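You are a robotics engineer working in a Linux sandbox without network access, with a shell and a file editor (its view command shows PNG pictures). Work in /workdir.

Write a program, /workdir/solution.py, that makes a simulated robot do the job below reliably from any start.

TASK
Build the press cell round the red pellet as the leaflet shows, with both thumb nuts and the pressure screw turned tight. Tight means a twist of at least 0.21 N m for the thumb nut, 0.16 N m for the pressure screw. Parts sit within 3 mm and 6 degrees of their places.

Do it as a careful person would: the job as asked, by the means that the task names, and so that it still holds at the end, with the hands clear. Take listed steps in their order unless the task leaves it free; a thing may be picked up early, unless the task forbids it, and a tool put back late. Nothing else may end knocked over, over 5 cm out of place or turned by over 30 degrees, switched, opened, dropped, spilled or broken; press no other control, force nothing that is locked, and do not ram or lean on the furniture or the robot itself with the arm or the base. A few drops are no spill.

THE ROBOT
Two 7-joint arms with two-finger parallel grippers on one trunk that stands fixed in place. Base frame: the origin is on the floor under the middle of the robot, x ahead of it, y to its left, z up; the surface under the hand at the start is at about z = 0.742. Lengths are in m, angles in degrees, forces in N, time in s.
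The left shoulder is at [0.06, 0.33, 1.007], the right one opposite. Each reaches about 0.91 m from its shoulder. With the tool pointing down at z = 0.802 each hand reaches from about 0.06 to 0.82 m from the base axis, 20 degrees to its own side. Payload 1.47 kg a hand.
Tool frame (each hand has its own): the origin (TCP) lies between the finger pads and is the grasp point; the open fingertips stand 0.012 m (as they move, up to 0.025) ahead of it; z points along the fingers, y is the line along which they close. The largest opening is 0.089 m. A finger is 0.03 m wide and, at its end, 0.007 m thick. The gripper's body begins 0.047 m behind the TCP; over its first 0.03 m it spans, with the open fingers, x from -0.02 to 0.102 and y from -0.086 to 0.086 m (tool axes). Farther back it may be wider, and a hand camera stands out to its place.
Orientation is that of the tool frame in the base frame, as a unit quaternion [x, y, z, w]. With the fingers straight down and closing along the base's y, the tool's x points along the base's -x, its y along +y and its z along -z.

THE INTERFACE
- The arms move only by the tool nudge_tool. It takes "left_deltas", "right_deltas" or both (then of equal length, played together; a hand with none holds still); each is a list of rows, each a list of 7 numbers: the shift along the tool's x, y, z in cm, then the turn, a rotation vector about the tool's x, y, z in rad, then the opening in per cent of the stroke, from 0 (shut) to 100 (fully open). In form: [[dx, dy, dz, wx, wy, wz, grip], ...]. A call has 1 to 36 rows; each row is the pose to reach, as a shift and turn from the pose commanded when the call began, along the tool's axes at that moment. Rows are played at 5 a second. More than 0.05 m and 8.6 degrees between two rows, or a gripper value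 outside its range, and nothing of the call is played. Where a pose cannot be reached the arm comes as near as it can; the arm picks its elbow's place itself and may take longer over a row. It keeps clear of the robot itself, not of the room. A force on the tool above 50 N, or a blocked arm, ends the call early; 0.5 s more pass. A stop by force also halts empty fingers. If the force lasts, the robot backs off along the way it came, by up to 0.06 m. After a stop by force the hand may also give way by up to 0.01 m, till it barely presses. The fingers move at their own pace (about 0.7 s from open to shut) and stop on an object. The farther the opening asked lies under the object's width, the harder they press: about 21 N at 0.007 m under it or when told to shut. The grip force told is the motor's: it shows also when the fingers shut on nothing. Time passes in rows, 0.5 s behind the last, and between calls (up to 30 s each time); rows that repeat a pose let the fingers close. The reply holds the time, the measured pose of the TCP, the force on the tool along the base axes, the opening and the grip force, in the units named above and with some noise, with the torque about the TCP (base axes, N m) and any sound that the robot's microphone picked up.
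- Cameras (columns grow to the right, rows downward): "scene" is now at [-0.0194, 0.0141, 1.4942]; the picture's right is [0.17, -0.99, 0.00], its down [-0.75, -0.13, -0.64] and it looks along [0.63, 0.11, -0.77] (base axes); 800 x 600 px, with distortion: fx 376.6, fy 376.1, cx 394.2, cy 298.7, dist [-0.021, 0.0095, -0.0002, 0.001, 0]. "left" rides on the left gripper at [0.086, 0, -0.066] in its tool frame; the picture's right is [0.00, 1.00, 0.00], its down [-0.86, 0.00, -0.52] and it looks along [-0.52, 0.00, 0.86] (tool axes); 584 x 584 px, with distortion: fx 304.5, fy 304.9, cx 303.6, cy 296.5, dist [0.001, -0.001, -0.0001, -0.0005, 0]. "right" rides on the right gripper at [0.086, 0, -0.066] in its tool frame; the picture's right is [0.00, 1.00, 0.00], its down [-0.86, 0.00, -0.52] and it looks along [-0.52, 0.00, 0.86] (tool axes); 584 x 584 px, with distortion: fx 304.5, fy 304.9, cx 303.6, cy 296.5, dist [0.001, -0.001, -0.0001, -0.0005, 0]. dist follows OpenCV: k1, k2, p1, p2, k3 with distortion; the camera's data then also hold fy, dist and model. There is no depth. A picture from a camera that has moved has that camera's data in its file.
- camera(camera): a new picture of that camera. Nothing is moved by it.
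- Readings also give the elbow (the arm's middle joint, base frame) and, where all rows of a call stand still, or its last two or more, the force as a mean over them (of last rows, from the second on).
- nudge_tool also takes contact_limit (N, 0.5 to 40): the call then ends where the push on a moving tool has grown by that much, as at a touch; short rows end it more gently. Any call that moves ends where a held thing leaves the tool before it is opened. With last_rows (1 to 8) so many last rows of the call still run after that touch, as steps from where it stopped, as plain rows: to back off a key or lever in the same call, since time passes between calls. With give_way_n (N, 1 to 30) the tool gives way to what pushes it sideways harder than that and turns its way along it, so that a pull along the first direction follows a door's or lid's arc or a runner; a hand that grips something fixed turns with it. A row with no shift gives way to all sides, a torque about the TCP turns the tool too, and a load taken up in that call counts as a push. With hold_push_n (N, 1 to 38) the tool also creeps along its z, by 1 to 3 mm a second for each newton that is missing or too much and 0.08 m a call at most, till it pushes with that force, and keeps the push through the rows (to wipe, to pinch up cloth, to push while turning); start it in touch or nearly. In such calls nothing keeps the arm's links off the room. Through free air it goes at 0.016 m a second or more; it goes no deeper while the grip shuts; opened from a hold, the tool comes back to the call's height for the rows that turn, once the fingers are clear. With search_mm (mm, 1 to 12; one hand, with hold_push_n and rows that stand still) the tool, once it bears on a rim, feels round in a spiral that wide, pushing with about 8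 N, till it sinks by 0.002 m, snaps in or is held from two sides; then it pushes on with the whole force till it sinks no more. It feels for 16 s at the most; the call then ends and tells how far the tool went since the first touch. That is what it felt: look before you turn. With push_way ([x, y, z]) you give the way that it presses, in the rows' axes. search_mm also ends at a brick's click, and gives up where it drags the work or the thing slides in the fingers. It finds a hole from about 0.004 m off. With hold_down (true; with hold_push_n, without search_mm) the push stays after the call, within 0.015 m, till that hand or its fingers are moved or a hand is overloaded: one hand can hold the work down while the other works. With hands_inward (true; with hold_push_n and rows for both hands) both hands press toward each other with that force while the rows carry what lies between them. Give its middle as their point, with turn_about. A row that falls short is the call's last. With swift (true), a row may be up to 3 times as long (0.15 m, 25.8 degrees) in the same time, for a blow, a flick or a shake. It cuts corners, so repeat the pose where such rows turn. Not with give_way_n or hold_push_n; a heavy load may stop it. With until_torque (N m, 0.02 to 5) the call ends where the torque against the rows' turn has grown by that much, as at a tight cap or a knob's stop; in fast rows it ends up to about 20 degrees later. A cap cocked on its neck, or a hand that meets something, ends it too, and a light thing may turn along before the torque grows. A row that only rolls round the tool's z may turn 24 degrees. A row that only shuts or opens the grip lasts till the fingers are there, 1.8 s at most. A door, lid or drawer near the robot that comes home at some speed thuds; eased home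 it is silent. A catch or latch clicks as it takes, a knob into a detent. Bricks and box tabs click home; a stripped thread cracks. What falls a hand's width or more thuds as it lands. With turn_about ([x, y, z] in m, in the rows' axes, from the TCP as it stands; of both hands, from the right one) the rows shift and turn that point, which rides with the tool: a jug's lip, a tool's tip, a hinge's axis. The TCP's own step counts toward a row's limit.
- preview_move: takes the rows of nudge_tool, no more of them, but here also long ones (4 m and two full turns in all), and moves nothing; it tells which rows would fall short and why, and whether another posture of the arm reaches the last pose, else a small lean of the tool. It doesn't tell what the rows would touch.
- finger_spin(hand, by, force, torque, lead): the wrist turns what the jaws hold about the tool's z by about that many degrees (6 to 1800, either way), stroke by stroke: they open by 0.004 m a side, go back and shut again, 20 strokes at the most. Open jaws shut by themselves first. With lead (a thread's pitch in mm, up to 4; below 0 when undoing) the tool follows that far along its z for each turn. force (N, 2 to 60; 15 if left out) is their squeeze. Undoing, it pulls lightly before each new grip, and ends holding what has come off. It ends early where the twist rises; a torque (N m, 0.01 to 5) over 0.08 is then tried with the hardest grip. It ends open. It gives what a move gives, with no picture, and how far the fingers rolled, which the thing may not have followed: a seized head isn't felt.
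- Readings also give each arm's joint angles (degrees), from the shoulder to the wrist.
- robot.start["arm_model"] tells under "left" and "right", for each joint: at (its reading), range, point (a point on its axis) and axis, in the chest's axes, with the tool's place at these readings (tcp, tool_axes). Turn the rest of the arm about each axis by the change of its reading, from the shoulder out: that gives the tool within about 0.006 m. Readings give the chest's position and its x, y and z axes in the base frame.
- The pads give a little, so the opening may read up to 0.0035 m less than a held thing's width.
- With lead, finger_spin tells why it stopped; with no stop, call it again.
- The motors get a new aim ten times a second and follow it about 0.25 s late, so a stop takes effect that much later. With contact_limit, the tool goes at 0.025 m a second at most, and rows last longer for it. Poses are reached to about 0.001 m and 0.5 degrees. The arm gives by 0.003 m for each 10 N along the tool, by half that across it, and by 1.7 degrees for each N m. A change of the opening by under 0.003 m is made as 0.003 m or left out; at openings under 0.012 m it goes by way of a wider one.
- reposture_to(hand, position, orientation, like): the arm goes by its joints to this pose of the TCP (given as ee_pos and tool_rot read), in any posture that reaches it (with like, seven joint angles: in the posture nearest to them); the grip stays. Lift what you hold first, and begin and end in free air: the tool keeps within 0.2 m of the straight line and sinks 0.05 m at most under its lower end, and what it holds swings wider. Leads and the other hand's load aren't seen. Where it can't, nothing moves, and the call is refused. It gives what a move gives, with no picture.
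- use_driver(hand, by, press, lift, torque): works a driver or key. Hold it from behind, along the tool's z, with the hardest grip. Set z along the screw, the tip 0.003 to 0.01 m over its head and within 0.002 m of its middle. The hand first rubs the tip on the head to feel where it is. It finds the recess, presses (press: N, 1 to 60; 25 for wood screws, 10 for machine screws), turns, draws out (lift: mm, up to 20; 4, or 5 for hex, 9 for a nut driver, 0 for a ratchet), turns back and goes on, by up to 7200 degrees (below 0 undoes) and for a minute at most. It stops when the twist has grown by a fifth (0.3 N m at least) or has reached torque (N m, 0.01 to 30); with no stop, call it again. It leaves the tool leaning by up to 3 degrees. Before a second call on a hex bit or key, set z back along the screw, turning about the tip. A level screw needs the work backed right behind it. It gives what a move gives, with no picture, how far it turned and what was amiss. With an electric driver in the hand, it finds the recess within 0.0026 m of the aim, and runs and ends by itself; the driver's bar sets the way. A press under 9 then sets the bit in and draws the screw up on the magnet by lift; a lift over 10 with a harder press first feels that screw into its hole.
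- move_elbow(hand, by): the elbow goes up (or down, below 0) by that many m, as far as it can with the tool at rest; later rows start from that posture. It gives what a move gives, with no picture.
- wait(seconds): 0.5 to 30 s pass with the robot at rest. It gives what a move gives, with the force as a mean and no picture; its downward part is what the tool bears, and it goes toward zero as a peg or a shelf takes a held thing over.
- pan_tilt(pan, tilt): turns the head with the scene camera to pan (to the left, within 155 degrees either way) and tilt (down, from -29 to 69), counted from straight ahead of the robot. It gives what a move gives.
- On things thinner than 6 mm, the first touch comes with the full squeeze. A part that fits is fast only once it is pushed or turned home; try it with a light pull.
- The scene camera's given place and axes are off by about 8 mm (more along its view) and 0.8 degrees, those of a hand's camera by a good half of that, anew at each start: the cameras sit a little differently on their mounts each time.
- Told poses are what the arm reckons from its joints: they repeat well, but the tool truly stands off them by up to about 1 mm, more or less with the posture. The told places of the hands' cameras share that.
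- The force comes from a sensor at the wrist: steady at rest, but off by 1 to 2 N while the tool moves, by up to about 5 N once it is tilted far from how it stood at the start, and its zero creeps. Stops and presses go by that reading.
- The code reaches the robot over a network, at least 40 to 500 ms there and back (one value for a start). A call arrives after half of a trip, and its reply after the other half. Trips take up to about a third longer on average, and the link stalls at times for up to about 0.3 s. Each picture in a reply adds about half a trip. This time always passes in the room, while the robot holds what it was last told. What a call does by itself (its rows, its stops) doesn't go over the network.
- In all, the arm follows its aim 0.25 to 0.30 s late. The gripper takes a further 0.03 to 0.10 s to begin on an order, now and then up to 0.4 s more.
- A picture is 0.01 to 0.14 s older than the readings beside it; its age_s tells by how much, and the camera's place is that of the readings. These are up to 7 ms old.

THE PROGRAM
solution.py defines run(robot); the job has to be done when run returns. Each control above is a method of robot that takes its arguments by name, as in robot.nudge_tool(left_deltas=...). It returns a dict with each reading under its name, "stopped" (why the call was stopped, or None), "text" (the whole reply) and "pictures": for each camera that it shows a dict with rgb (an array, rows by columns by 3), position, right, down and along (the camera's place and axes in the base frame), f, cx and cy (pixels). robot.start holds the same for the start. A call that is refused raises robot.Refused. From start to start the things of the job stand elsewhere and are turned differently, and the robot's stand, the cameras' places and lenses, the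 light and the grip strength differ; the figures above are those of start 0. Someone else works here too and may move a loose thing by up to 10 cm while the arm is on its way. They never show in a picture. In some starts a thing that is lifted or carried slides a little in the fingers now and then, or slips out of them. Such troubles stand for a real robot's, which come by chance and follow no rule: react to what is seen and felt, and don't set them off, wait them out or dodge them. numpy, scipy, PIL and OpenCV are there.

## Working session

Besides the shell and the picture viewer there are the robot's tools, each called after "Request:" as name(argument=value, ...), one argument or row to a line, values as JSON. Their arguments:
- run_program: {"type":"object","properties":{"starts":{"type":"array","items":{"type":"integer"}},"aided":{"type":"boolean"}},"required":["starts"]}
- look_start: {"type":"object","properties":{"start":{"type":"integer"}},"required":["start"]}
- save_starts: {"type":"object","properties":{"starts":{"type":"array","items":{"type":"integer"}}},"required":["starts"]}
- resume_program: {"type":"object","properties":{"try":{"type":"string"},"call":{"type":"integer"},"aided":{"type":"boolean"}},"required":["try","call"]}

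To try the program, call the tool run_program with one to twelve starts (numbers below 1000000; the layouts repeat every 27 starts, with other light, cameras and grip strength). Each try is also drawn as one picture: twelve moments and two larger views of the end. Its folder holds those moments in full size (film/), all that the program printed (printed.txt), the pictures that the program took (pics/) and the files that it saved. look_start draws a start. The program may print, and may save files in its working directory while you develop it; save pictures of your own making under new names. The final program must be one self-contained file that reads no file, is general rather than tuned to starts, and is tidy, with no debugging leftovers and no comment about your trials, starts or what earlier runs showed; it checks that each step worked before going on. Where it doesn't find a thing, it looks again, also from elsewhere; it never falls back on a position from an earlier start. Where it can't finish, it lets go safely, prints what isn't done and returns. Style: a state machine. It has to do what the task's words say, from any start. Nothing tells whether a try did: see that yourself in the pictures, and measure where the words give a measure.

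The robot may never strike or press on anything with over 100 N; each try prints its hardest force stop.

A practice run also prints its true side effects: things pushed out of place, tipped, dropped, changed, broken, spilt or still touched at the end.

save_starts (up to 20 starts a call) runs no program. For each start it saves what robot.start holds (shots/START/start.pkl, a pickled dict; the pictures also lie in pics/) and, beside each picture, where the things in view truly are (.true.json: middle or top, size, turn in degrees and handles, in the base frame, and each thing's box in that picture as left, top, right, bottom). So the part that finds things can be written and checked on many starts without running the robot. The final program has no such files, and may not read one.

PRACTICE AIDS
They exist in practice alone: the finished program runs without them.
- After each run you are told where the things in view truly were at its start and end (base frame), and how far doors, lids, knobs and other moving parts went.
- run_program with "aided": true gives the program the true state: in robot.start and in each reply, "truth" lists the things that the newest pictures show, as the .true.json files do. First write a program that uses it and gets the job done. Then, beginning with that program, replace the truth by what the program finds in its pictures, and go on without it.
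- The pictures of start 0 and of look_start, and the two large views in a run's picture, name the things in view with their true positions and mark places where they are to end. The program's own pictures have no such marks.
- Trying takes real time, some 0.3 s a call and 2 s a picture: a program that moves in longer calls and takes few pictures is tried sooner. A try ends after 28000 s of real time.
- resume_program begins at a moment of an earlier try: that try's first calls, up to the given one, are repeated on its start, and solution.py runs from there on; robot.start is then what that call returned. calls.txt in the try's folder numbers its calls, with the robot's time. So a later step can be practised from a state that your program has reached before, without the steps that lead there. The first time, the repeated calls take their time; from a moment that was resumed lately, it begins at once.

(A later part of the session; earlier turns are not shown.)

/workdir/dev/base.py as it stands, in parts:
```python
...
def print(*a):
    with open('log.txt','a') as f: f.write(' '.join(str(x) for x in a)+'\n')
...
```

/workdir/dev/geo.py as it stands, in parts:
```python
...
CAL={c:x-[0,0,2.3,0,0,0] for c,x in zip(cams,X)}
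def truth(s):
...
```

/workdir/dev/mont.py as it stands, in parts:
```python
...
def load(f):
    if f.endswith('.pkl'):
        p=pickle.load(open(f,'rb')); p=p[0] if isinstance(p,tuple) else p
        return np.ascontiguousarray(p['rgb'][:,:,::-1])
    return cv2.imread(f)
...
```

View /tmp/a.png

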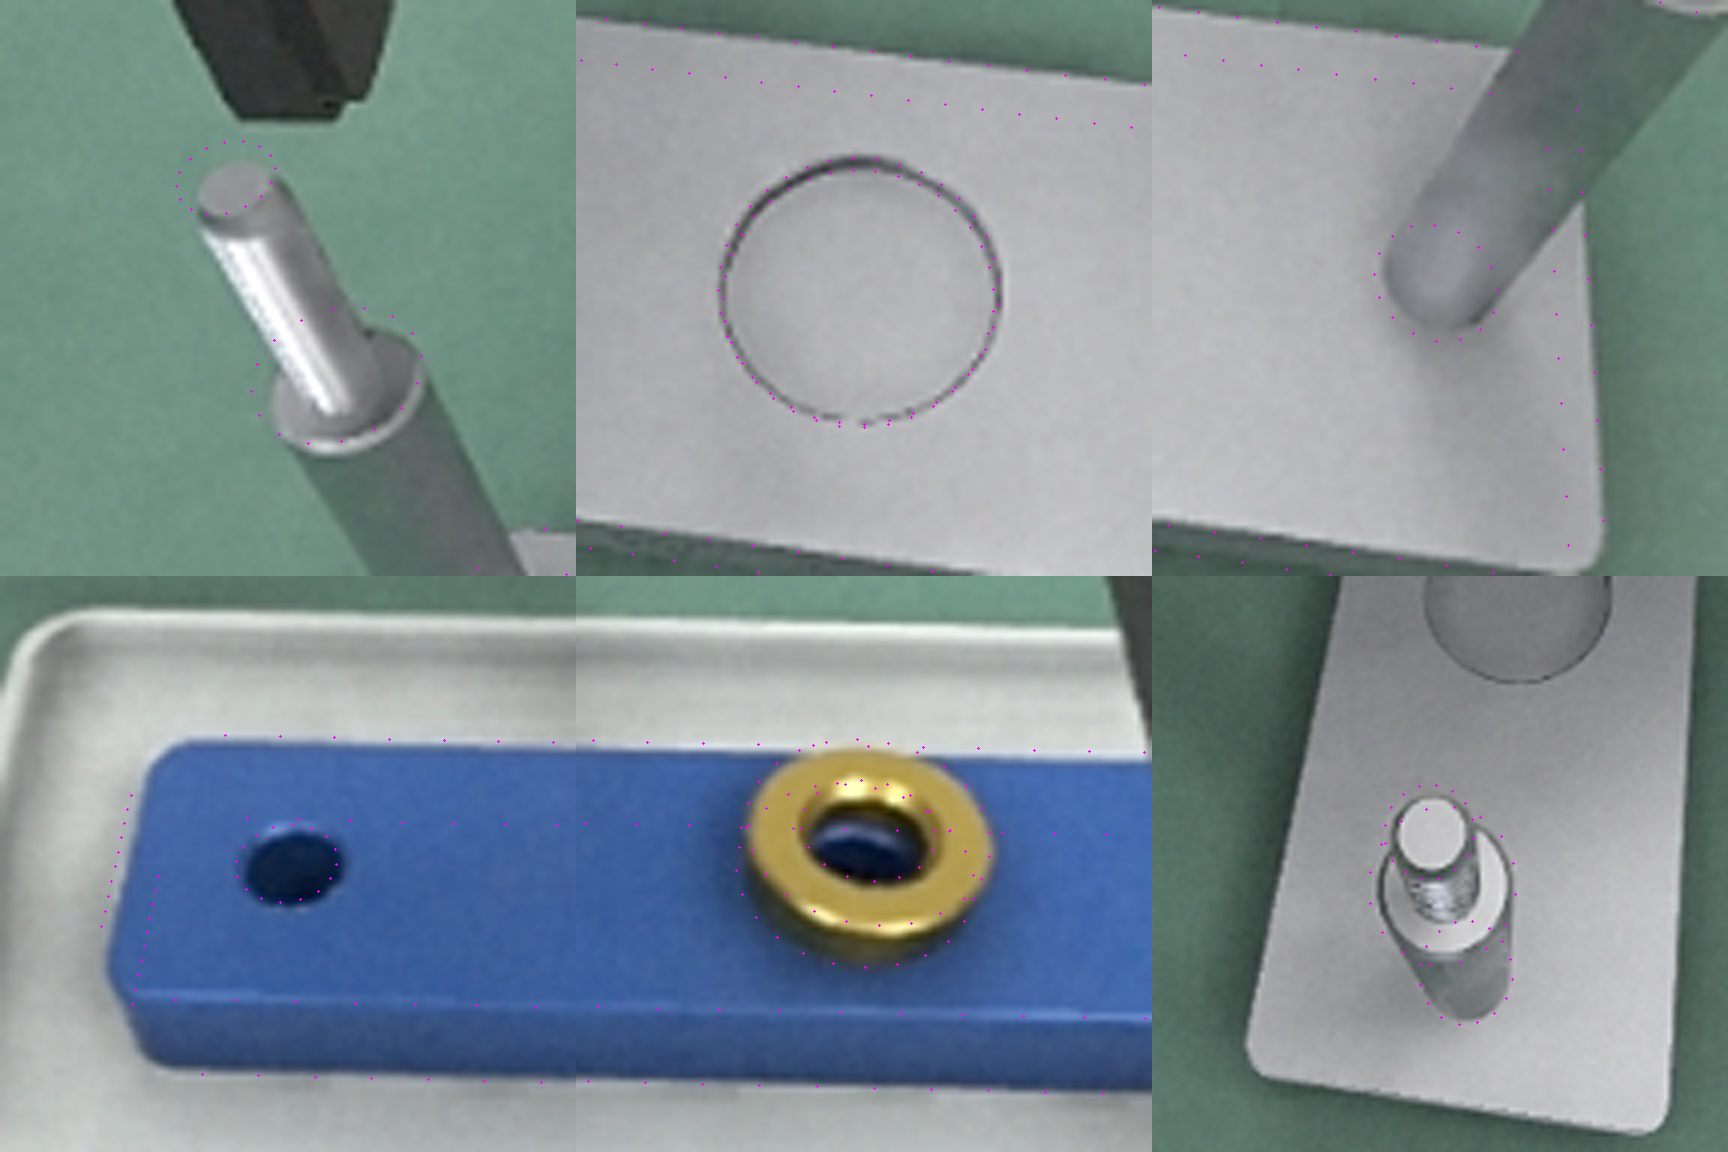

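```bash
cd /workdir; cat > dev/p1_vision.py <<'E'
"""Builds the press cell round the red pellet, as a state machine.

Each hand camera is calibrated on its own fingers.  Things are found and
measured by fitting their outlines to the pictures, set down by touch, and
checked in a new picture before the next step of the leaflet begins.
Lengths are in m, except in the tables of shapes, which are in mm.
"""
from dataclasses import dataclass

import cv2
import numpy as np
from scipy.spatial.transform import Rotation

MM = 0.001
UP = np.array([0.0, 0.0, 1.0])
BENCH_Z = 0.742
TRAY_FLOOR = 0.0035


# ------------------------------------------------------------------ geometry

def turn(vector_deg):
    return Rotation.from_rotvec(np.radians(vector_deg)).as_matrix()


def heading(deg):
    return np.array([np.cos(np.radians(deg)), np.sin(np.radians(deg)), 0.0])


def bearing(vector):
    return float(np.degrees(np.arctan2(vector[1], vector[0])))


def wrapped(deg, period=360.0):
    return (deg + period / 2) % period - period / 2


def apart(a, b):
    """The level distance between two points."""
    return float(np.hypot(a[0] - b[0], a[1] - b[1]))


def at_height(point, z):
    return np.array([point[0], point[1], z])


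@dataclass
class Pose:
    pos: np.ndarray
    rot: np.ndarray

    @staticmethod
    def upright(pos, yaw=0.0):
        return Pose(np.array(pos, float), turn(UP * yaw))

    @property
    def yaw(self):
        return bearing(self.rot[:, 0])

    @property
    def tilt(self):
        return float(np.degrees(np.arccos(min(1.0, abs(self.rot[2, 2])))))

    def outer(self, points):
        return np.asarray(points) @ self.rot.T + self.pos

    def inner(self, points):
        return (np.asarray(points) - self.pos) @ self.rot

    def inverse(self):
        return Pose(-self.rot.T @ self.pos, self.rot.T)

    def __matmul__(self, other):
        return Pose(self.outer(other.pos), self.rot @ other.rot)

    def moved(self, step):
        """Shifted (mm) and turned (degrees) along its own axes."""
        return self @ Pose(step[:3] * MM, turn(step[3:]))


def rays_hit_box(points, eye, box):
    """Whether the lines from the points to the eye pass through the box."""
    ray = eye - points
    ray = np.where(np.abs(ray) < 1e-9, 1e-9, ray)
    a, b = (box[0::2] - points) / ray, (box[1::2] - points) / ray
    return np.minimum(a, b).max(-1).clip(0) < np.maximum(a, b).min(-1).clip(max=1)


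def rays_hit_tube(points, eye, tube):
    x, bore, radius, foot, top = tube
    ray, start = eye - points, points[:, :2] - [x, 0.0]
    rise = np.where(np.abs(ray[:, 2]) < 1e-9, 1e-9, ray[:, 2])
    a, b = (foot - points[:, 2]) / rise, (top - points[:, 2]) / rise
    first, last = np.minimum(a, b).clip(0), np.maximum(a, b).clip(max=1)
    nearest = -(start * ray[:, :2]).sum(1) / ((ray[:, :2] ** 2).sum(1) + 1e-12)
    spans = [np.hypot(*(start + t[:, None] * ray[:, :2]).T)
             for t in (first, last, np.clip(nearest, first, last))]
    return (first < last) & (spans[2] < radius) & (np.maximum(spans[0], spans[1]) > bore)


class Shape:
    """A part's body and edges, from the middle of its underside.

    tubes: (x, bore radius, radius, foot, top); rings: edges (x, radius, z);
    slab: (half length, half width, foot, top).
    """
    SKIN = 0.4 * MM

    def __init__(self, tubes, rings, slab=None):
        self.tubes = np.array(tubes, float).reshape(-1, 5) * MM
        self.rings = np.array(rings, float).reshape(-1, 3) * MM
        self.slab = None if slab is None else np.array(slab) * MM

    def hides(self, points, eye):
        hidden = np.zeros(len(points), bool)
        for tube in self.tubes:
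            skin = self.SKIN * np.array([0, tube[1] > 0, -1, 1, -1])
            hidden |= rays_hit_tube(points, eye, tube + skin)
        if self.slab is not None:
            length, width, foot, top = self.slab + self.SKIN * np.array([-1, -1, 1, -1])
            hidden |= rays_hit_box(points, eye, np.array([-length, length, -width, width, foot, top]))
        return hidden

    def outline(self, eye):
        """Points and directions of the edges that face the eye."""
        points, ways = [], []

        def line(a, b, spacing):
            a, b = np.array(a), np.array(b)
            count = max(2, int(np.linalg.norm(b - a) / spacing))
            points.append(np.linspace(a, b, count))
            ways.append(np.tile((b - a) / np.linalg.norm(b - a), (count, 1)))

        for x, radius, z in self.rings:
            angles = np.linspace(0, 2 * np.pi, int(16 + 2400 * radius), endpoint=False)
            cos, sin = np.cos(angles), np.sin(angles)
            points.append(np.c_[x + radius * cos, radius * sin, z + 0 * cos])
            ways.append(np.c_[-sin, cos, 0 * cos])
        for x, _, radius, foot, top in self.tubes:
            span = np.hypot(eye[0] - x, eye[1])
            if span > 2 * radius and (top - foot) * span > 0.003 * np.linalg.norm(eye):
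                for side in (1, -1):
                    angle = np.arctan2(eye[1], eye[0] - x) + side * np.arccos(radius / span)
                    rim = [x + radius * np.cos(angle), radius * np.sin(angle)]
                    line(rim + [foot + 1.5 * MM], rim + [top - 1.5 * MM], 0.0015 + (top - foot) / 40)
        if self.slab is not None:
            length, width, foot, top = self.slab
            corner = 7 * MM
            for z in (foot, top):
                for side in (1, -1):
                    line([corner - length, side * width, z], [length - corner, side * width, z], 0.004)
                    line([side * length, corner - width, z], [side * length, width - corner, z], 0.002)
        points, ways = np.vstack(points), np.vstack(ways)
        shown = ~self.hides(points, eye)
        return points[shown], ways[shown]


# ------------------------------------------------------- the hand and its camera

STROKE = 0.089
CAMERA_MOUNT = Pose(np.array([0.086, 0.0, -0.066]),
                    turn([0, -31.15, 0]) @ turn([0, 0, 90]))

# Straight edges of one finger's outline (mm, from its pad with the jaws open),
# each with the number of points that are measured on it.
FINGER_EDGES = [((-14.3, 0.0, -19.3), (-14.3, 0.0, 7.7), 14),
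                ((-10.8, 0.05, 12.2), (11.2, 0.05, 12.2), 10),
                ((15.5, 2.5, 11.75), (15.5, 5.5, 11.75), 3),
                ((16.25, 6.9, 9.7), (16.25, 6.9, -1.3), 6),
                ((8.25, 13.9, -0.3), (8.25, 13.9, -19.3), 10),
                ((8.65, 19.5, -32.9), (8.65, 29.0, -42.4), 8)]
FINGER_BOXES = np.array([(-16, 17, -0.6, 8, -28, 13), (-10, 10, 0, 15, -40, 4),
                         (-13, 14, 2, 21, -48, -22), (-13, 14, 8, 44, -62, -35)]) * MM
PALM_BOX = np.array([-22, 22, -56, 56, -150, -45]) * MM


def finger_advance(width):
    """How far the fingers stand ahead of where they are when fully open."""
    return np.sqrt(0.055 ** 2 - (width / 2 - 0.009) ** 2) - 0.04204


def tip_ahead(width):
    return 0.012 + finger_advance(width)


def finger_outline(width):
    points, ways = [], []
    for side in (1, -1):
        for a, b, count in FINGER_EDGES:
            line = np.linspace(a, b, count) * MM + [0, width / 2, finger_advance(width)]
            way = (line[-1] - line[0]) / np.linalg.norm(line[-1] - line[0])
            points.append(line * [1, side, 1])
            ways.append(np.tile(way * [side, 1, side], (count, 1)))
    return np.vstack(points), np.vstack(ways)


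def hand_boxes(width):
    boxes = FINGER_BOXES + np.repeat([0, width / 2, finger_advance(width)], 2)
    return [PALM_BOX, *boxes, *(boxes[:, [0, 1, 3, 2, 4, 5]] * [1, 1, -1, -1, 1, 1])]


def sample(image, pixels, how=cv2.INTER_LINEAR):
    flat = pixels.reshape(1, -1, 2).astype(np.float32)
    parts = [cv2.remap(image, flat[:, i:i + 30000], None, how, borderMode=cv2.BORDER_REPLICATE)
             for i in range(0, flat.shape[1], 30000)]
    return np.concatenate(parts, 1).reshape(*pixels.shape[:-1], -1)


class Picture:
    """A hand camera's picture, with the place of the tool and of the camera."""

    def __init__(self, shot, tcp, width, mount):
        self.rgb = shot["rgb"].astype(np.float32)
        self.lens = (shot["f"], shot.get("fy", shot["f"]), shot["cx"], shot["cy"],
                     *shot.get("dist", [0] * 5))
        axes = Rotation.from_matrix(np.c_[shot["right"], shot["down"], shot["along"]]).as_matrix()
        self.tool = Pose(np.array(tcp, float), axes @ CAMERA_MOUNT.rot.T)
        self.camera = self.tool @ mount
        self.width = width
        self.smooth = cv2.GaussianBlur(self.rgb, (0, 0), 0.7)
        steps = np.linalg.norm(self.smooth[:, 1:] - self.smooth[:, :-1], axis=2)
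        self.grain = max(0.8, float(np.median(steps)))
        self.covers = []

    def to_pixels(self, points):
        """From the camera's own axes to pixels."""
        fx, fy, cx, cy, k1, k2, p1, p2, k3 = self.lens
        depth = np.maximum(points[..., 2], 0.01)
        x, y = (points[..., 0] / depth).clip(-3, 3), (points[..., 1] / depth).clip(-3, 3)
        r2 = x * x + y * y
        scale = 1 + r2 * (k1 + r2 * (k2 + r2 * k3))
        return np.stack([cx + fx * (x * scale + 2 * p1 * x * y + p2 * (r2 + 2 * x * x)),
                         cy + fy * (y * scale + 2 * p2 * x * y + p1 * (r2 + 2 * y * y))], -1)

    def project(self, points):
        return self.to_pixels(self.camera.inner(points))

    def colours(self, points):
        return sample(self.smooth, self.project(points))

    def shows(self, points):
        """Which points are in the picture, and behind neither the hand nor a known thing."""
        pixels = self.project(points)
        shown = ((pixels > 5) & (pixels < np.array(self.rgb.shape[1::-1]) - 6)).all(1)
        local, eye = self.tool.inner(points), self.tool.inner(self.camera.pos)
        for box in hand_boxes(self.width):
            shown &= ~rays_hit_box(local, eye, box)
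        for shape, pose in self.covers:
            shown &= ~shape.hides(pose.inner(points), pose.inner(self.camera.pos))
        return shown

    def edges(self, pixels, normals, reach, brightening=False):
        """The offset and strength of the likeliest edge across each outline point."""
        across = np.arange(-reach - 1.5, reach + 1.51, 0.5)
        along = normals[:, ::-1] * [1, -1]
        grid = (pixels[:, None, None] + across[:, None, None] * normals[:, None, None]
                + np.array([-1.0, 0.0, 1.0])[:, None] * along[:, None, None])
        profile = sample(self.rgb, grid, cv2.INTER_CUBIC).mean(2)
        step = profile[:, 2:] - profile[:, :-2]
        size = step.mean(2) if brightening else np.linalg.norm(step, axis=2)
        before, here, after, across = size[:, :-2], size[:, 1:-1], size[:, 2:], across[2:-2]
        peaks = here * ((here >= before) & (here > after))
        pick = np.arange(len(pixels)), np.argmax(peaks * np.exp(-0.7 * (across / reach) ** 2), 1)
        bend = np.minimum(before[pick] - 2 * here[pick] + after[pick], -1e-6)
        return across[pick[1]] + (0.25 * (before[pick] - after[pick]) / bend).clip(-0.5, 0.5), peaks[pick]

    def agreement(self, pixels, normals):
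        """For each outline point, from -1 to 1: whether an edge runs along it."""
        along = normals[:, ::-1] * [1, -1]
        power = [((sample(self.smooth, pixels + way) - sample(self.smooth, pixels - way)) ** 2).sum(1)
                 for way in (0.8 * normals, 0.8 * along)]
        return (power[0] - 3 * power[1]) / (power[0] + 3 * power[1] + (4 * self.grain) ** 2)


def with_normals(project, points, ways):
    pixels = project(points)
    along = project(points + 0.1 * MM * ways) - pixels
    along /= np.linalg.norm(along, axis=1, keepdims=True) + 1e-12
    return pixels, along[:, ::-1] * [1, -1]


def robust_step(residuals, values, spread, scale, rounds=4):
    """Least squares that discounts outliers; spread is how far each value may be from zero."""
    values, free = values.copy(), np.flatnonzero(spread)
    base = residuals(values)
    slopes = np.stack([(residuals(values + 0.01 * np.eye(len(values))[i]) - base) / 0.01 for i in free], 1)
    step = np.zeros(len(free))
    for k in range(rounds):
        weights = 1 / (1 + ((base + slopes @ step) / (scale * (2 if k == 0 else 1))) ** 2)
        prior = 1 / spread[free] ** 2
        step = -np.linalg.solve(slopes.T @ (slopes * weights[:, None]) + np.diag(prior),
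                                slopes.T @ (weights * base) + prior * values[free])
    values[free] += step
    return values


def calibrate(pictures):
    """The camera's true mount, from the fingers' outline; and the share of it that fits."""
    first = pictures[0]
    points, ways = finger_outline(first.width)
    _, normals = with_normals(lambda p: first.to_pixels(CAMERA_MOUNT.inner(p)), points, ways)
    shifts = np.stack(np.meshgrid(*[np.arange(-15, 15.1, 1.25)] * 3), -1).reshape(-1, 3)
    pixels = first.to_pixels(CAMERA_MOUNT.inner(points) - shifts[:, None] * MM)
    light = np.log(8 + first.smooth.mean(2))
    contrast = (sample(light, pixels + 2 * normals) - sample(light, pixels - 2 * normals)).clip(-0.5, 0.5)
    values = np.r_[shifts[np.argmax(contrast.mean((1, 2)))], np.zeros(3 + len(pictures))]
    spread = np.r_[[25.0] * 3, [2.0] * 3, [0.6] * len(pictures)]

    def outline(values, i):
        mount = CAMERA_MOUNT.moved(values[:6])
        return with_normals(lambda p: pictures[i].to_pixels(mount.inner(p)),
                            *finger_outline(pictures[i].width + values[6 + i] * MM))

    for reach in (5, 4, 3, 2, 2):
        found = []
        for i, picture in enumerate(pictures):
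            pixels, normals = outline(values, i)
            offsets, strength = picture.edges(pixels, normals, reach, brightening=True)
            found.append((pixels + offsets[:, None] * normals, normals, strength > 2 * picture.grain))

        def misses(values):
            return np.concatenate([((outline(values, i)[0] - marks) * normals).sum(1)[clear]
                                   for i, (marks, normals, clear) in enumerate(found)])

        values = robust_step(misses, values, spread, reach / 5)
    return CAMERA_MOUNT.moved(values[:6]), np.sum(np.abs(misses(values)) < 0.6) / (len(points) * len(pictures))


# --------------------------------------------------------------- measuring things

@dataclass
class Match:
    pose: Pose
    score: float  # how well the picture's edges follow the outline, up to 1
    share: float  # how much of the outline is in view


def fit(pictures, shape, guess, spread, reaches=(4, 2.5, 1.5)):
    """Fits a shape's outline to pictures.

    spread: how far the pose may differ from the guess along (mm) and about
    (degrees) its own axes; a zero holds that value.
    """
    spread = np.array(spread, float)
    values = np.zeros(6)

    def visible(picture, pose):
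        points, ways = shape.outline(pose.inner(picture.camera.pos))
        shown = picture.shows(pose.outer(points))
        pixels, normals = with_normals(lambda p: picture.project(pose.outer(p)), points[shown], ways[shown])
        return points[shown], pixels, normals, shown.mean()

    for reach in reaches:
        found = []
        for picture in pictures:
            points, pixels, normals, _ = visible(picture, guess.moved(values))
            if len(points) >= 8:
                offsets, strength = picture.edges(pixels, normals, reach)
                clear = strength > 3 * picture.grain
                found.append((picture, points[clear], (pixels + offsets[:, None] * normals)[clear], normals[clear]))
        if sum(len(entry[1]) for entry in found) < 8:
            return Match(guess, 0.0, 0.0)

        def misses(values):
            pose = guess.moved(values)
            return np.concatenate([((picture.project(pose.outer(points)) - marks) * normals).sum(1)
                                   for picture, points, marks, normals in found])

        values = robust_step(misses, values, spread / 2, reach / 2.5)
    pose = guess.moved(values)
    views = [(picture, *visible(picture, pose)) for picture in pictures]
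    votes = [picture.agreement(pixels, normals) for picture, points, pixels, normals, _ in views if len(points)]
    return Match(pose, float(np.concatenate(votes).mean()) if votes else 0.0, max(view[4] for view in views))
E
cat > dev/shapes0.py <<'E'
S={'white':dict(tubes=[(0,0,18,0,7),(0,13.5,18,7,12.6)],rings=[(0,18,12.6),(0,13.5,12.1),(0,18,0.2)]),
'anvil':dict(tubes=[(0,0,12.9,0,10.5),(0,0,6.2,10.5,26.5)],rings=[(0,5.7,26.6),(0,12.7,10.5),(0,12.9,0.2)]),
'sleeve':dict(tubes=[(0,7,17,0,3),(0,7,12,3,33.2)],rings=[(0,11.7,33.2),(0,6.7,31.6),(0,17,3)]),
'jacket':dict(tubes=[(0,13,18.9,0,22.8)],rings=[(0,18.9,22.8),(0,13,22),(0,18.8,0)]),
'pellet':dict(tubes=[(0,0,6.4,0,8.6)],rings=[(0,6.4,8.6),(0,6.4,0.2)]),
'plunger':dict(tubes=[(0,0,12.9,18.3,29.5)],rings=[(0,12.8,29.2),(0,12.8,18.3)]),
'black':dict(tubes=[(0,0,18,0,12.6)],rings=[(0,17.9,12.3),(0,8.9,13.2),(0,17.8,0)]),
'washer':dict(tubes=[(0,5,10.7,0,3.6)],rings=[(0,10.6,3.6),(0,5,3.2),(0,10.7,0.2)]),
'nut':dict(tubes=[(0,4.6,13.7,5,14.6)],rings=[(0,13.4,14.6),(0,4.6,14.3),(0,13.7,5)]),
'screw':dict(tubes=[(0,0,16.6,36,49.6)],rings=[(0,16.5,49.6),(0,16.5,36)]),
'frame':dict(tubes=[(x,0,7,14,105) for x in(-70,70)]+[(x,0,4,105,133) for x in(-70,70)],rings=[(0,19,13.5)]+[(x,r,z) for x in (-70,70) for r,z in[(6.8,105),(3.5,133)]],slab=(90,36,0,14)),
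'bridge':dict(tubes=[(0,5,11,12,17.5)],rings=[(0,11,17.5),(0,5.3,16),(-70,4.6,11.5),(70,4.6,11.5)],slab=(86,16,0,11.8)),
}
NAME={'white':'white insulator','anvil':'steel anvil','sleeve':'beige sleeve','jacket':'blue jacket','pellet':'red pellet','plunger':'brass plunger','black':'black insulator','washer':'thick washer','nut':'thumb nut','screw':'pressure screw','frame':'press cell frame','bridge':'blue bridge'}
FOOT={k:0.7455 for k in S}; FOOT['washer']=0.7525; FOOT['frame']=0.742
E
cat > dev/t1.py <<'E'
import sys;sys.path.insert(0,'dev')
from p1_vision import *
from shapes0 import *
import pickle,time
from geo import truth,CAL,mount
np.set_printoptions(suppress=True,linewidth=200)
def P(f,side,m=CAMERA_MOUNT):
    p,r=pickle.load(open(f,'rb')); return Picture(p,r[side+'_ee_pos'],r[side+'_grip_width'],m)
def show(m): return np.round(np.r_[1000*(m.pos-CAMERA_MOUNT.pos),Rotation.from_matrix(m.rot@CAMERA_MOUNT.rot.T).as_rotvec(degrees=True)],2)
if __name__=='__main__':
  for s,side in CAL:
    t=time.time()
    a,qa=calibrate([P(f'runs/006_start{s}/{side}_g{g}.pkl',side) for g in (100,)])
    b,qb=calibrate([P(f'runs/006_start{s}/{side}_g{g}.pkl',side) for g in (100,25)])
    c,qc=calibrate([P(f'runs/006_start{s}/{side}_g{g}.pkl',side) for g in (100,75,50,25)])
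    print(show(a),round(qa,2),show(b),round(qb,2),show(c),round(qc,2),round(time.time()-t,1))
  M={}
  for s in range(30):
    d=pickle.load(open(f'shots/{s}/start.pkl','rb'))
    for side in('left','right'):
        p=Picture(d['pictures'][side],d[side+'_ee_pos'],d[side+'_grip_width'],CAMERA_MOUNT); m,q=calibrate([p]); M[s,side]=(m.pos,m.rot,q,show(m),p.grain)
  pickle.dump(M,open('dev/mounts.pkl','wb'))
  A=np.array([v[3] for v in M.values()]); print(A.mean(0),A.std(0),np.abs(A).max(0)); print(np.round(sorted(v[2] for v in M.values()),2)); print(np.round(sorted(v[4] for v in M.values()),1))
E
python3 dev/t1.py
```

```text
[ 6.14  2.95 -4.03 -0.2  -0.7  -0.14] 0.89 [ 6.27  3.06 -4.14 -0.19 -0.74 -0.1 ] 0.95 [ 6.29  3.05 -4.04 -0.18 -0.78 -0.11] 0.97 0.6
[ 3.94 -2.99 -3.48  0.04  0.06 -0.68] 0.88 [ 4.   -2.93 -3.5   0.04  0.03 -0.65] 0.94 [ 4.   -2.95 -3.48  0.04  0.03 -0.66] 0.96 0.5
[ 1.8   8.64 -0.74  0.04 -0.27  0.11] 0.85 [ 1.85  8.77 -0.76  0.08 -0.29  0.15] 0.92 [ 1.8   8.73 -0.77  0.07 -0.25  0.13] 0.94 0.5
[-4.04  2.54  3.92 -0.08 -0.03 -0.17] 0.82 [-3.65  2.74  4.4  -0.02 -0.39 -0.1 ] 0.9 [-3.54  2.71  4.43 -0.03 -0.44 -0.12] 0.94 0.5
[ 4.46 -1.16 -1.86  0.5  -0.39  0.11] 0.88 [ 4.53 -0.76 -1.85  0.59 -0.43  0.26] 0.94 [ 4.55 -0.81 -1.77  0.59 -0.48  0.23] 0.97 0.5
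[ 2.92 -3.44  9.95  0.58 -0.11  0.01] 0.84 [ 2.95 -3.47 10.06  0.55 -0.17  0.01] 0.92 [ 3.   -3.48 10.17  0.54 -0.23  0.01] 0.94 0.5
[-0.31  3.89  6.11 -0.58  0.32  0.23] 0.82 [-0.28  4.24  6.43 -0.48  0.22  0.35] 0.91 [-0.21  4.23  6.46 -0.47  0.18  0.35] 0.93 0.5
[-4.94  2.46  3.35 -0.19  0.32  0.06] 0.87 [-4.82  2.47  3.54 -0.21  0.19  0.07] 0.92 [-4.82  2.47  3.59 -0.22  0.18  0.07] 0.94 0.5
[ 1.80416667 -0.0975      0.4195     -0.07116667 -0.14916667 -0.05433333] [3.42220655 2.97138948 4.84783471 0.27219534 0.39654883 0.27327865] [ 8.67  8.5  12.17  0.76  1.81  0.7 ]
[0.41 0.77 0.78 0.8  0.81 0.81 0.82 0.82 0.83 0.83 0.83 0.83 0.83 0.83 0.83 0.84 0.84 0.84 0.84 0.84 0.85 0.85 0.85 0.85 0.85 0.85 0.85 0.86 0.86 0.86 0.86 0.86 0.86 0.86 0.86 0.86 0.86 0.86 0.87
 0.87 0.87 0.87 0.88 0.88 0.88 0.88 0.88 0.88 0.88 0.9  0.9  0.9  0.9  0.91 0.91 0.91 0.91 0.91 0.93 0.93]
[0.8 0.8 0.8 0.8 0.8 0.8 0.8 0.8 0.8 0.8 0.8 0.8 0.8 0.8 0.8 0.8 0.8 0.8 0.8 0.8 0.8 0.8 0.9 0.9 0.9 0.9 0.9 1.  1.  1.  1.  1.1 1.1 1.1 1.1 1.1 1.2 1.2 1.3 1.3 1.3 1.3 1.4 1.4 1.4 1.5 1.5 1.5 1.5
 1.5 1.5 1.5 1.5 1.6 1.6 1.7 1.7 1.7 1.8 1.9]
```

```bash
cd /workdir; cat > dev/t2.py <<'E'
import sys;sys.path.insert(0,'dev')
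from t1 import *
M=pickle.load(open('dev/mounts.pkl','rb'))
PR={'white':(15.8,12.6),'anvil':(9.5,10.5),'sleeve':(9.7,33.2),'jacket':(16,22.8),'pellet':(3.5,8.6),'plunger':(8,29.5),'black':(13.5,12.6),'washer':(7.8,3.6),'nut':(9,14.6),'screw':(10,49.6),'frame':(28,14),'bridge':(14,11.8)}
out={k:[] for k in S}; mats=[]; sc={k:[] for k in S}
def mat(p):
    x=p.smooth[10:340:4,10:-10:4].reshape(-1,3); g=(x[:,1]>1.15*x[:,0])&(x[:,1]>1.03*x[:,2]); return np.median(x[g],0),g.mean()
pics=[]
for s in range(30):
    d=pickle.load(open(f'shots/{s}/start.pkl','rb'))
    for side in('left','right'):
        m=M[s,side]; pics.append((s,side,Picture(d['pictures'][side],d[side+'_ee_pos'],d[side+'_grip_width'],Pose(m[0],m[1]))))
n0=len(pics)
for s,side in CAL:
    m,_=calibrate([P(f'runs/006_start{s}/{side}_g{g}.pkl',side) for g in (100,75,50,25)])
    for k in ['r0','r2','r4','t1','t2','t5','f0','f2']: pics.append((s,side,P(f'runs/006_start{s}/{side}_{k}.pkl',side,m)))
for i,(s,side,p) in enumerate(pics):
    m,fr=mat(p); mats.append(m)
    if i>=n0 and s==0: print(side,m,round(fr,2),p.smooth[560:575,280:320].mean((0,1)))
    if fr<0.1: continue
    T=truth(s)
    for k in S:
        t=T[NAME[k]]; g=Pose.upright([*t['centre'][:2],FOOT[k]],t['yaw']); sh=Shape(**S[k])
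        r=fit([p],sh,g,[5,5,0,0,0,3*(k in('frame','bridge'))])
        if r.share<0.8: continue
        a=np.arange(16)*np.pi/8; q=r.pose.outer(np.c_[PR[k][0]*np.cos(a),PR[k][0]*np.sin(a),PR[k][1]+0*a]*MM)
        c=np.log(np.median(p.colours(q),0)+4)-np.log(m+4); out[k].append([c[0]-c[1],c[2]-c[1],c[1]]); sc[k].append((r.score,1000*apart(r.pose.pos,g.pos)))
mats=np.array(mats); print('mat',np.percentile(np.c_[np.log(mats[:,0]/mats[:,1]),np.log(mats[:,2]/mats[:,1]),mats[:,1]],[0,5,50,95,100],axis=0).round(2).T)
for k in S:
    print(k,len(out[k]),*np.percentile(out[k],[0,5,50,95,100],axis=0).round(2).T,'score',np.percentile(np.array(sc[k])[:,0],[0,5,50]).round(2),'err',np.percentile(np.array(sc[k])[:,1],[50,95,100]).round(1))
E
python3 dev/t2.py
```

```text
left [ 80.97269 111.96657  98.7581 ] 0.48 [137.01186 142.47403 138.4909 ]
left [ 90.46087 124.08264 109.08163] 0.49 [180.18672 185.44759 184.17583]
left [ 79.8004   109.60426   96.366356] 0.5 [131.73851 135.36461 131.63098]
left [ 72.69946  101.609505  89.63963 ] 0.24 [133.4867  140.40524 138.14484]
left [ 82.132645 113.47377   99.59071 ] 0.26 [134.26549 139.80067 138.49951]
left [ 79.35199  109.95183   96.779076] 0.64 [131.62335 136.37259 135.13446]
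left [ 75.81931 104.85161  92.24714] 0.7 [138.31645 142.81024 143.08696]
left [ 89.94107 123.12201 108.00982] 0.82 [150.11053 156.64317 154.92572]
right [102.64299  143.84642  126.111725] 0.5 [180.52591 191.79    188.89539]
right [112.93323 158.11888 138.44754] 0.46 [186.20836 194.31227 188.6122 ]
right [104.40105 146.8776  128.54321] 0.47 [164.7868  175.33871 169.7331 ]
right [ 90.86948  127.48935  111.049706] 0.2 [183.14532 194.4689  191.58037]
right [105.95233 149.98495 131.5354 ] 0.27 [189.3929  200.58385 197.61537]
right [108.55885 153.07909 134.15366] 0.67 [180.51897 191.48358 189.28984]
right [ 96.075806 135.17383  118.33587 ] 0.71 [139.25102 150.35696 147.47891]
right [ 97.08092 136.06114 118.76411] 0.82 [146.73993 156.51613 153.59573]
mat [[ -0.35  -0.34  -0.27  -0.21  -0.16]
 [ -0.29  -0.23  -0.16  -0.13  -0.12]
 [ 84.8  102.93 128.73 153.37 158.12]]
white 59 [0.22 0.24 0.28 0.32 0.33] [0.1  0.1  0.12 0.16 0.19] [0.46 0.48 0.57 0.68 0.72] score [0.53 0.57 0.73] err [1.1 2.8 2.9]
anvil 55 [0.24 0.27 0.29 0.31 0.32] [0.12 0.12 0.14 0.16 0.17] [-0.37 -0.3  -0.1   0.5   0.79] score [0.17 0.2  0.43] err [1.1 2.9 3.4]
sleeve 65 [0.34 0.43 0.46 0.49 0.49] [-0.23 -0.21 -0.17 -0.13 -0.07] [0.05 0.09 0.2  0.26 0.3 ] score [0.18 0.59 0.73] err [1.1 3.2 3.9]
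jacket 55 [-0.26 -0.21 -0.14 -0.05 -0.04] [0.58 0.61 0.66 0.73 0.74] [-0.69 -0.6  -0.48 -0.29 -0.24] score [0.77 0.77 0.84] err [1.2 3.2 3.7]
pellet 66 [0.94 0.97 1.12 1.28 1.29] [-0.29 -0.28 -0.16 -0.04 -0.02] [-0.94 -0.91 -0.64 -0.5  -0.47] score [0.53 0.55 0.67] err [1.1 2.9 4.8]
plunger 76 [0.24 0.43 0.49 0.53 0.54] [-0.69 -0.68 -0.63 -0.46  0.15] [-0.49 -0.16 -0.01  0.27  0.8 ] score [0.2  0.39 0.51] err [1.3 3.2 6.1]
black 52 [0.27 0.3  0.32 0.33 0.33] [0.12 0.13 0.15 0.17 0.17] [-1.14 -1.1  -0.96 -0.38 -0.34] score [0.78 0.82 0.88] err [1.2 2.7 3.1]
washer 88 [0.24 0.28 0.29 0.3  0.31] [0.1  0.11 0.13 0.14 0.16] [-0.09  0.04  0.16  0.48  0.55] score [-0.04  0.12  0.43] err [1.2 4.1 5.1]
nut 80 [0.23 0.25 0.5  0.51 0.52] [-0.7  -0.66 -0.63 -0.08  0.12] [-0.09 -0.06  0.04  0.58  0.84] score [0.57 0.6  0.75] err [1.1 3.7 5.2]
screw 58 [0.28 0.3  0.31 0.33 0.33] [0.13 0.13 0.15 0.16 0.17] [-1.08 -1.05 -0.89 -0.74 -0.56] score [0.5  0.52 0.66] err [1.2 3.1 5.9]
frame 48 [0.28 0.28 0.29 0.3  0.3 ] [0.13 0.13 0.14 0.15 0.16] [0.03 0.05 0.11 0.42 0.51] score [0.46 0.48 0.56] err [1.  2.7 3.9]
bridge 70 [-0.16 -0.15 -0.09 -0.01  0.11] [0.48 0.54 0.6  0.65 0.67] [-0.81 -0.74 -0.5  -0.24  0.  ] score [0.63 0.67 0.81] err [1.1 4.5 6.5]
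```

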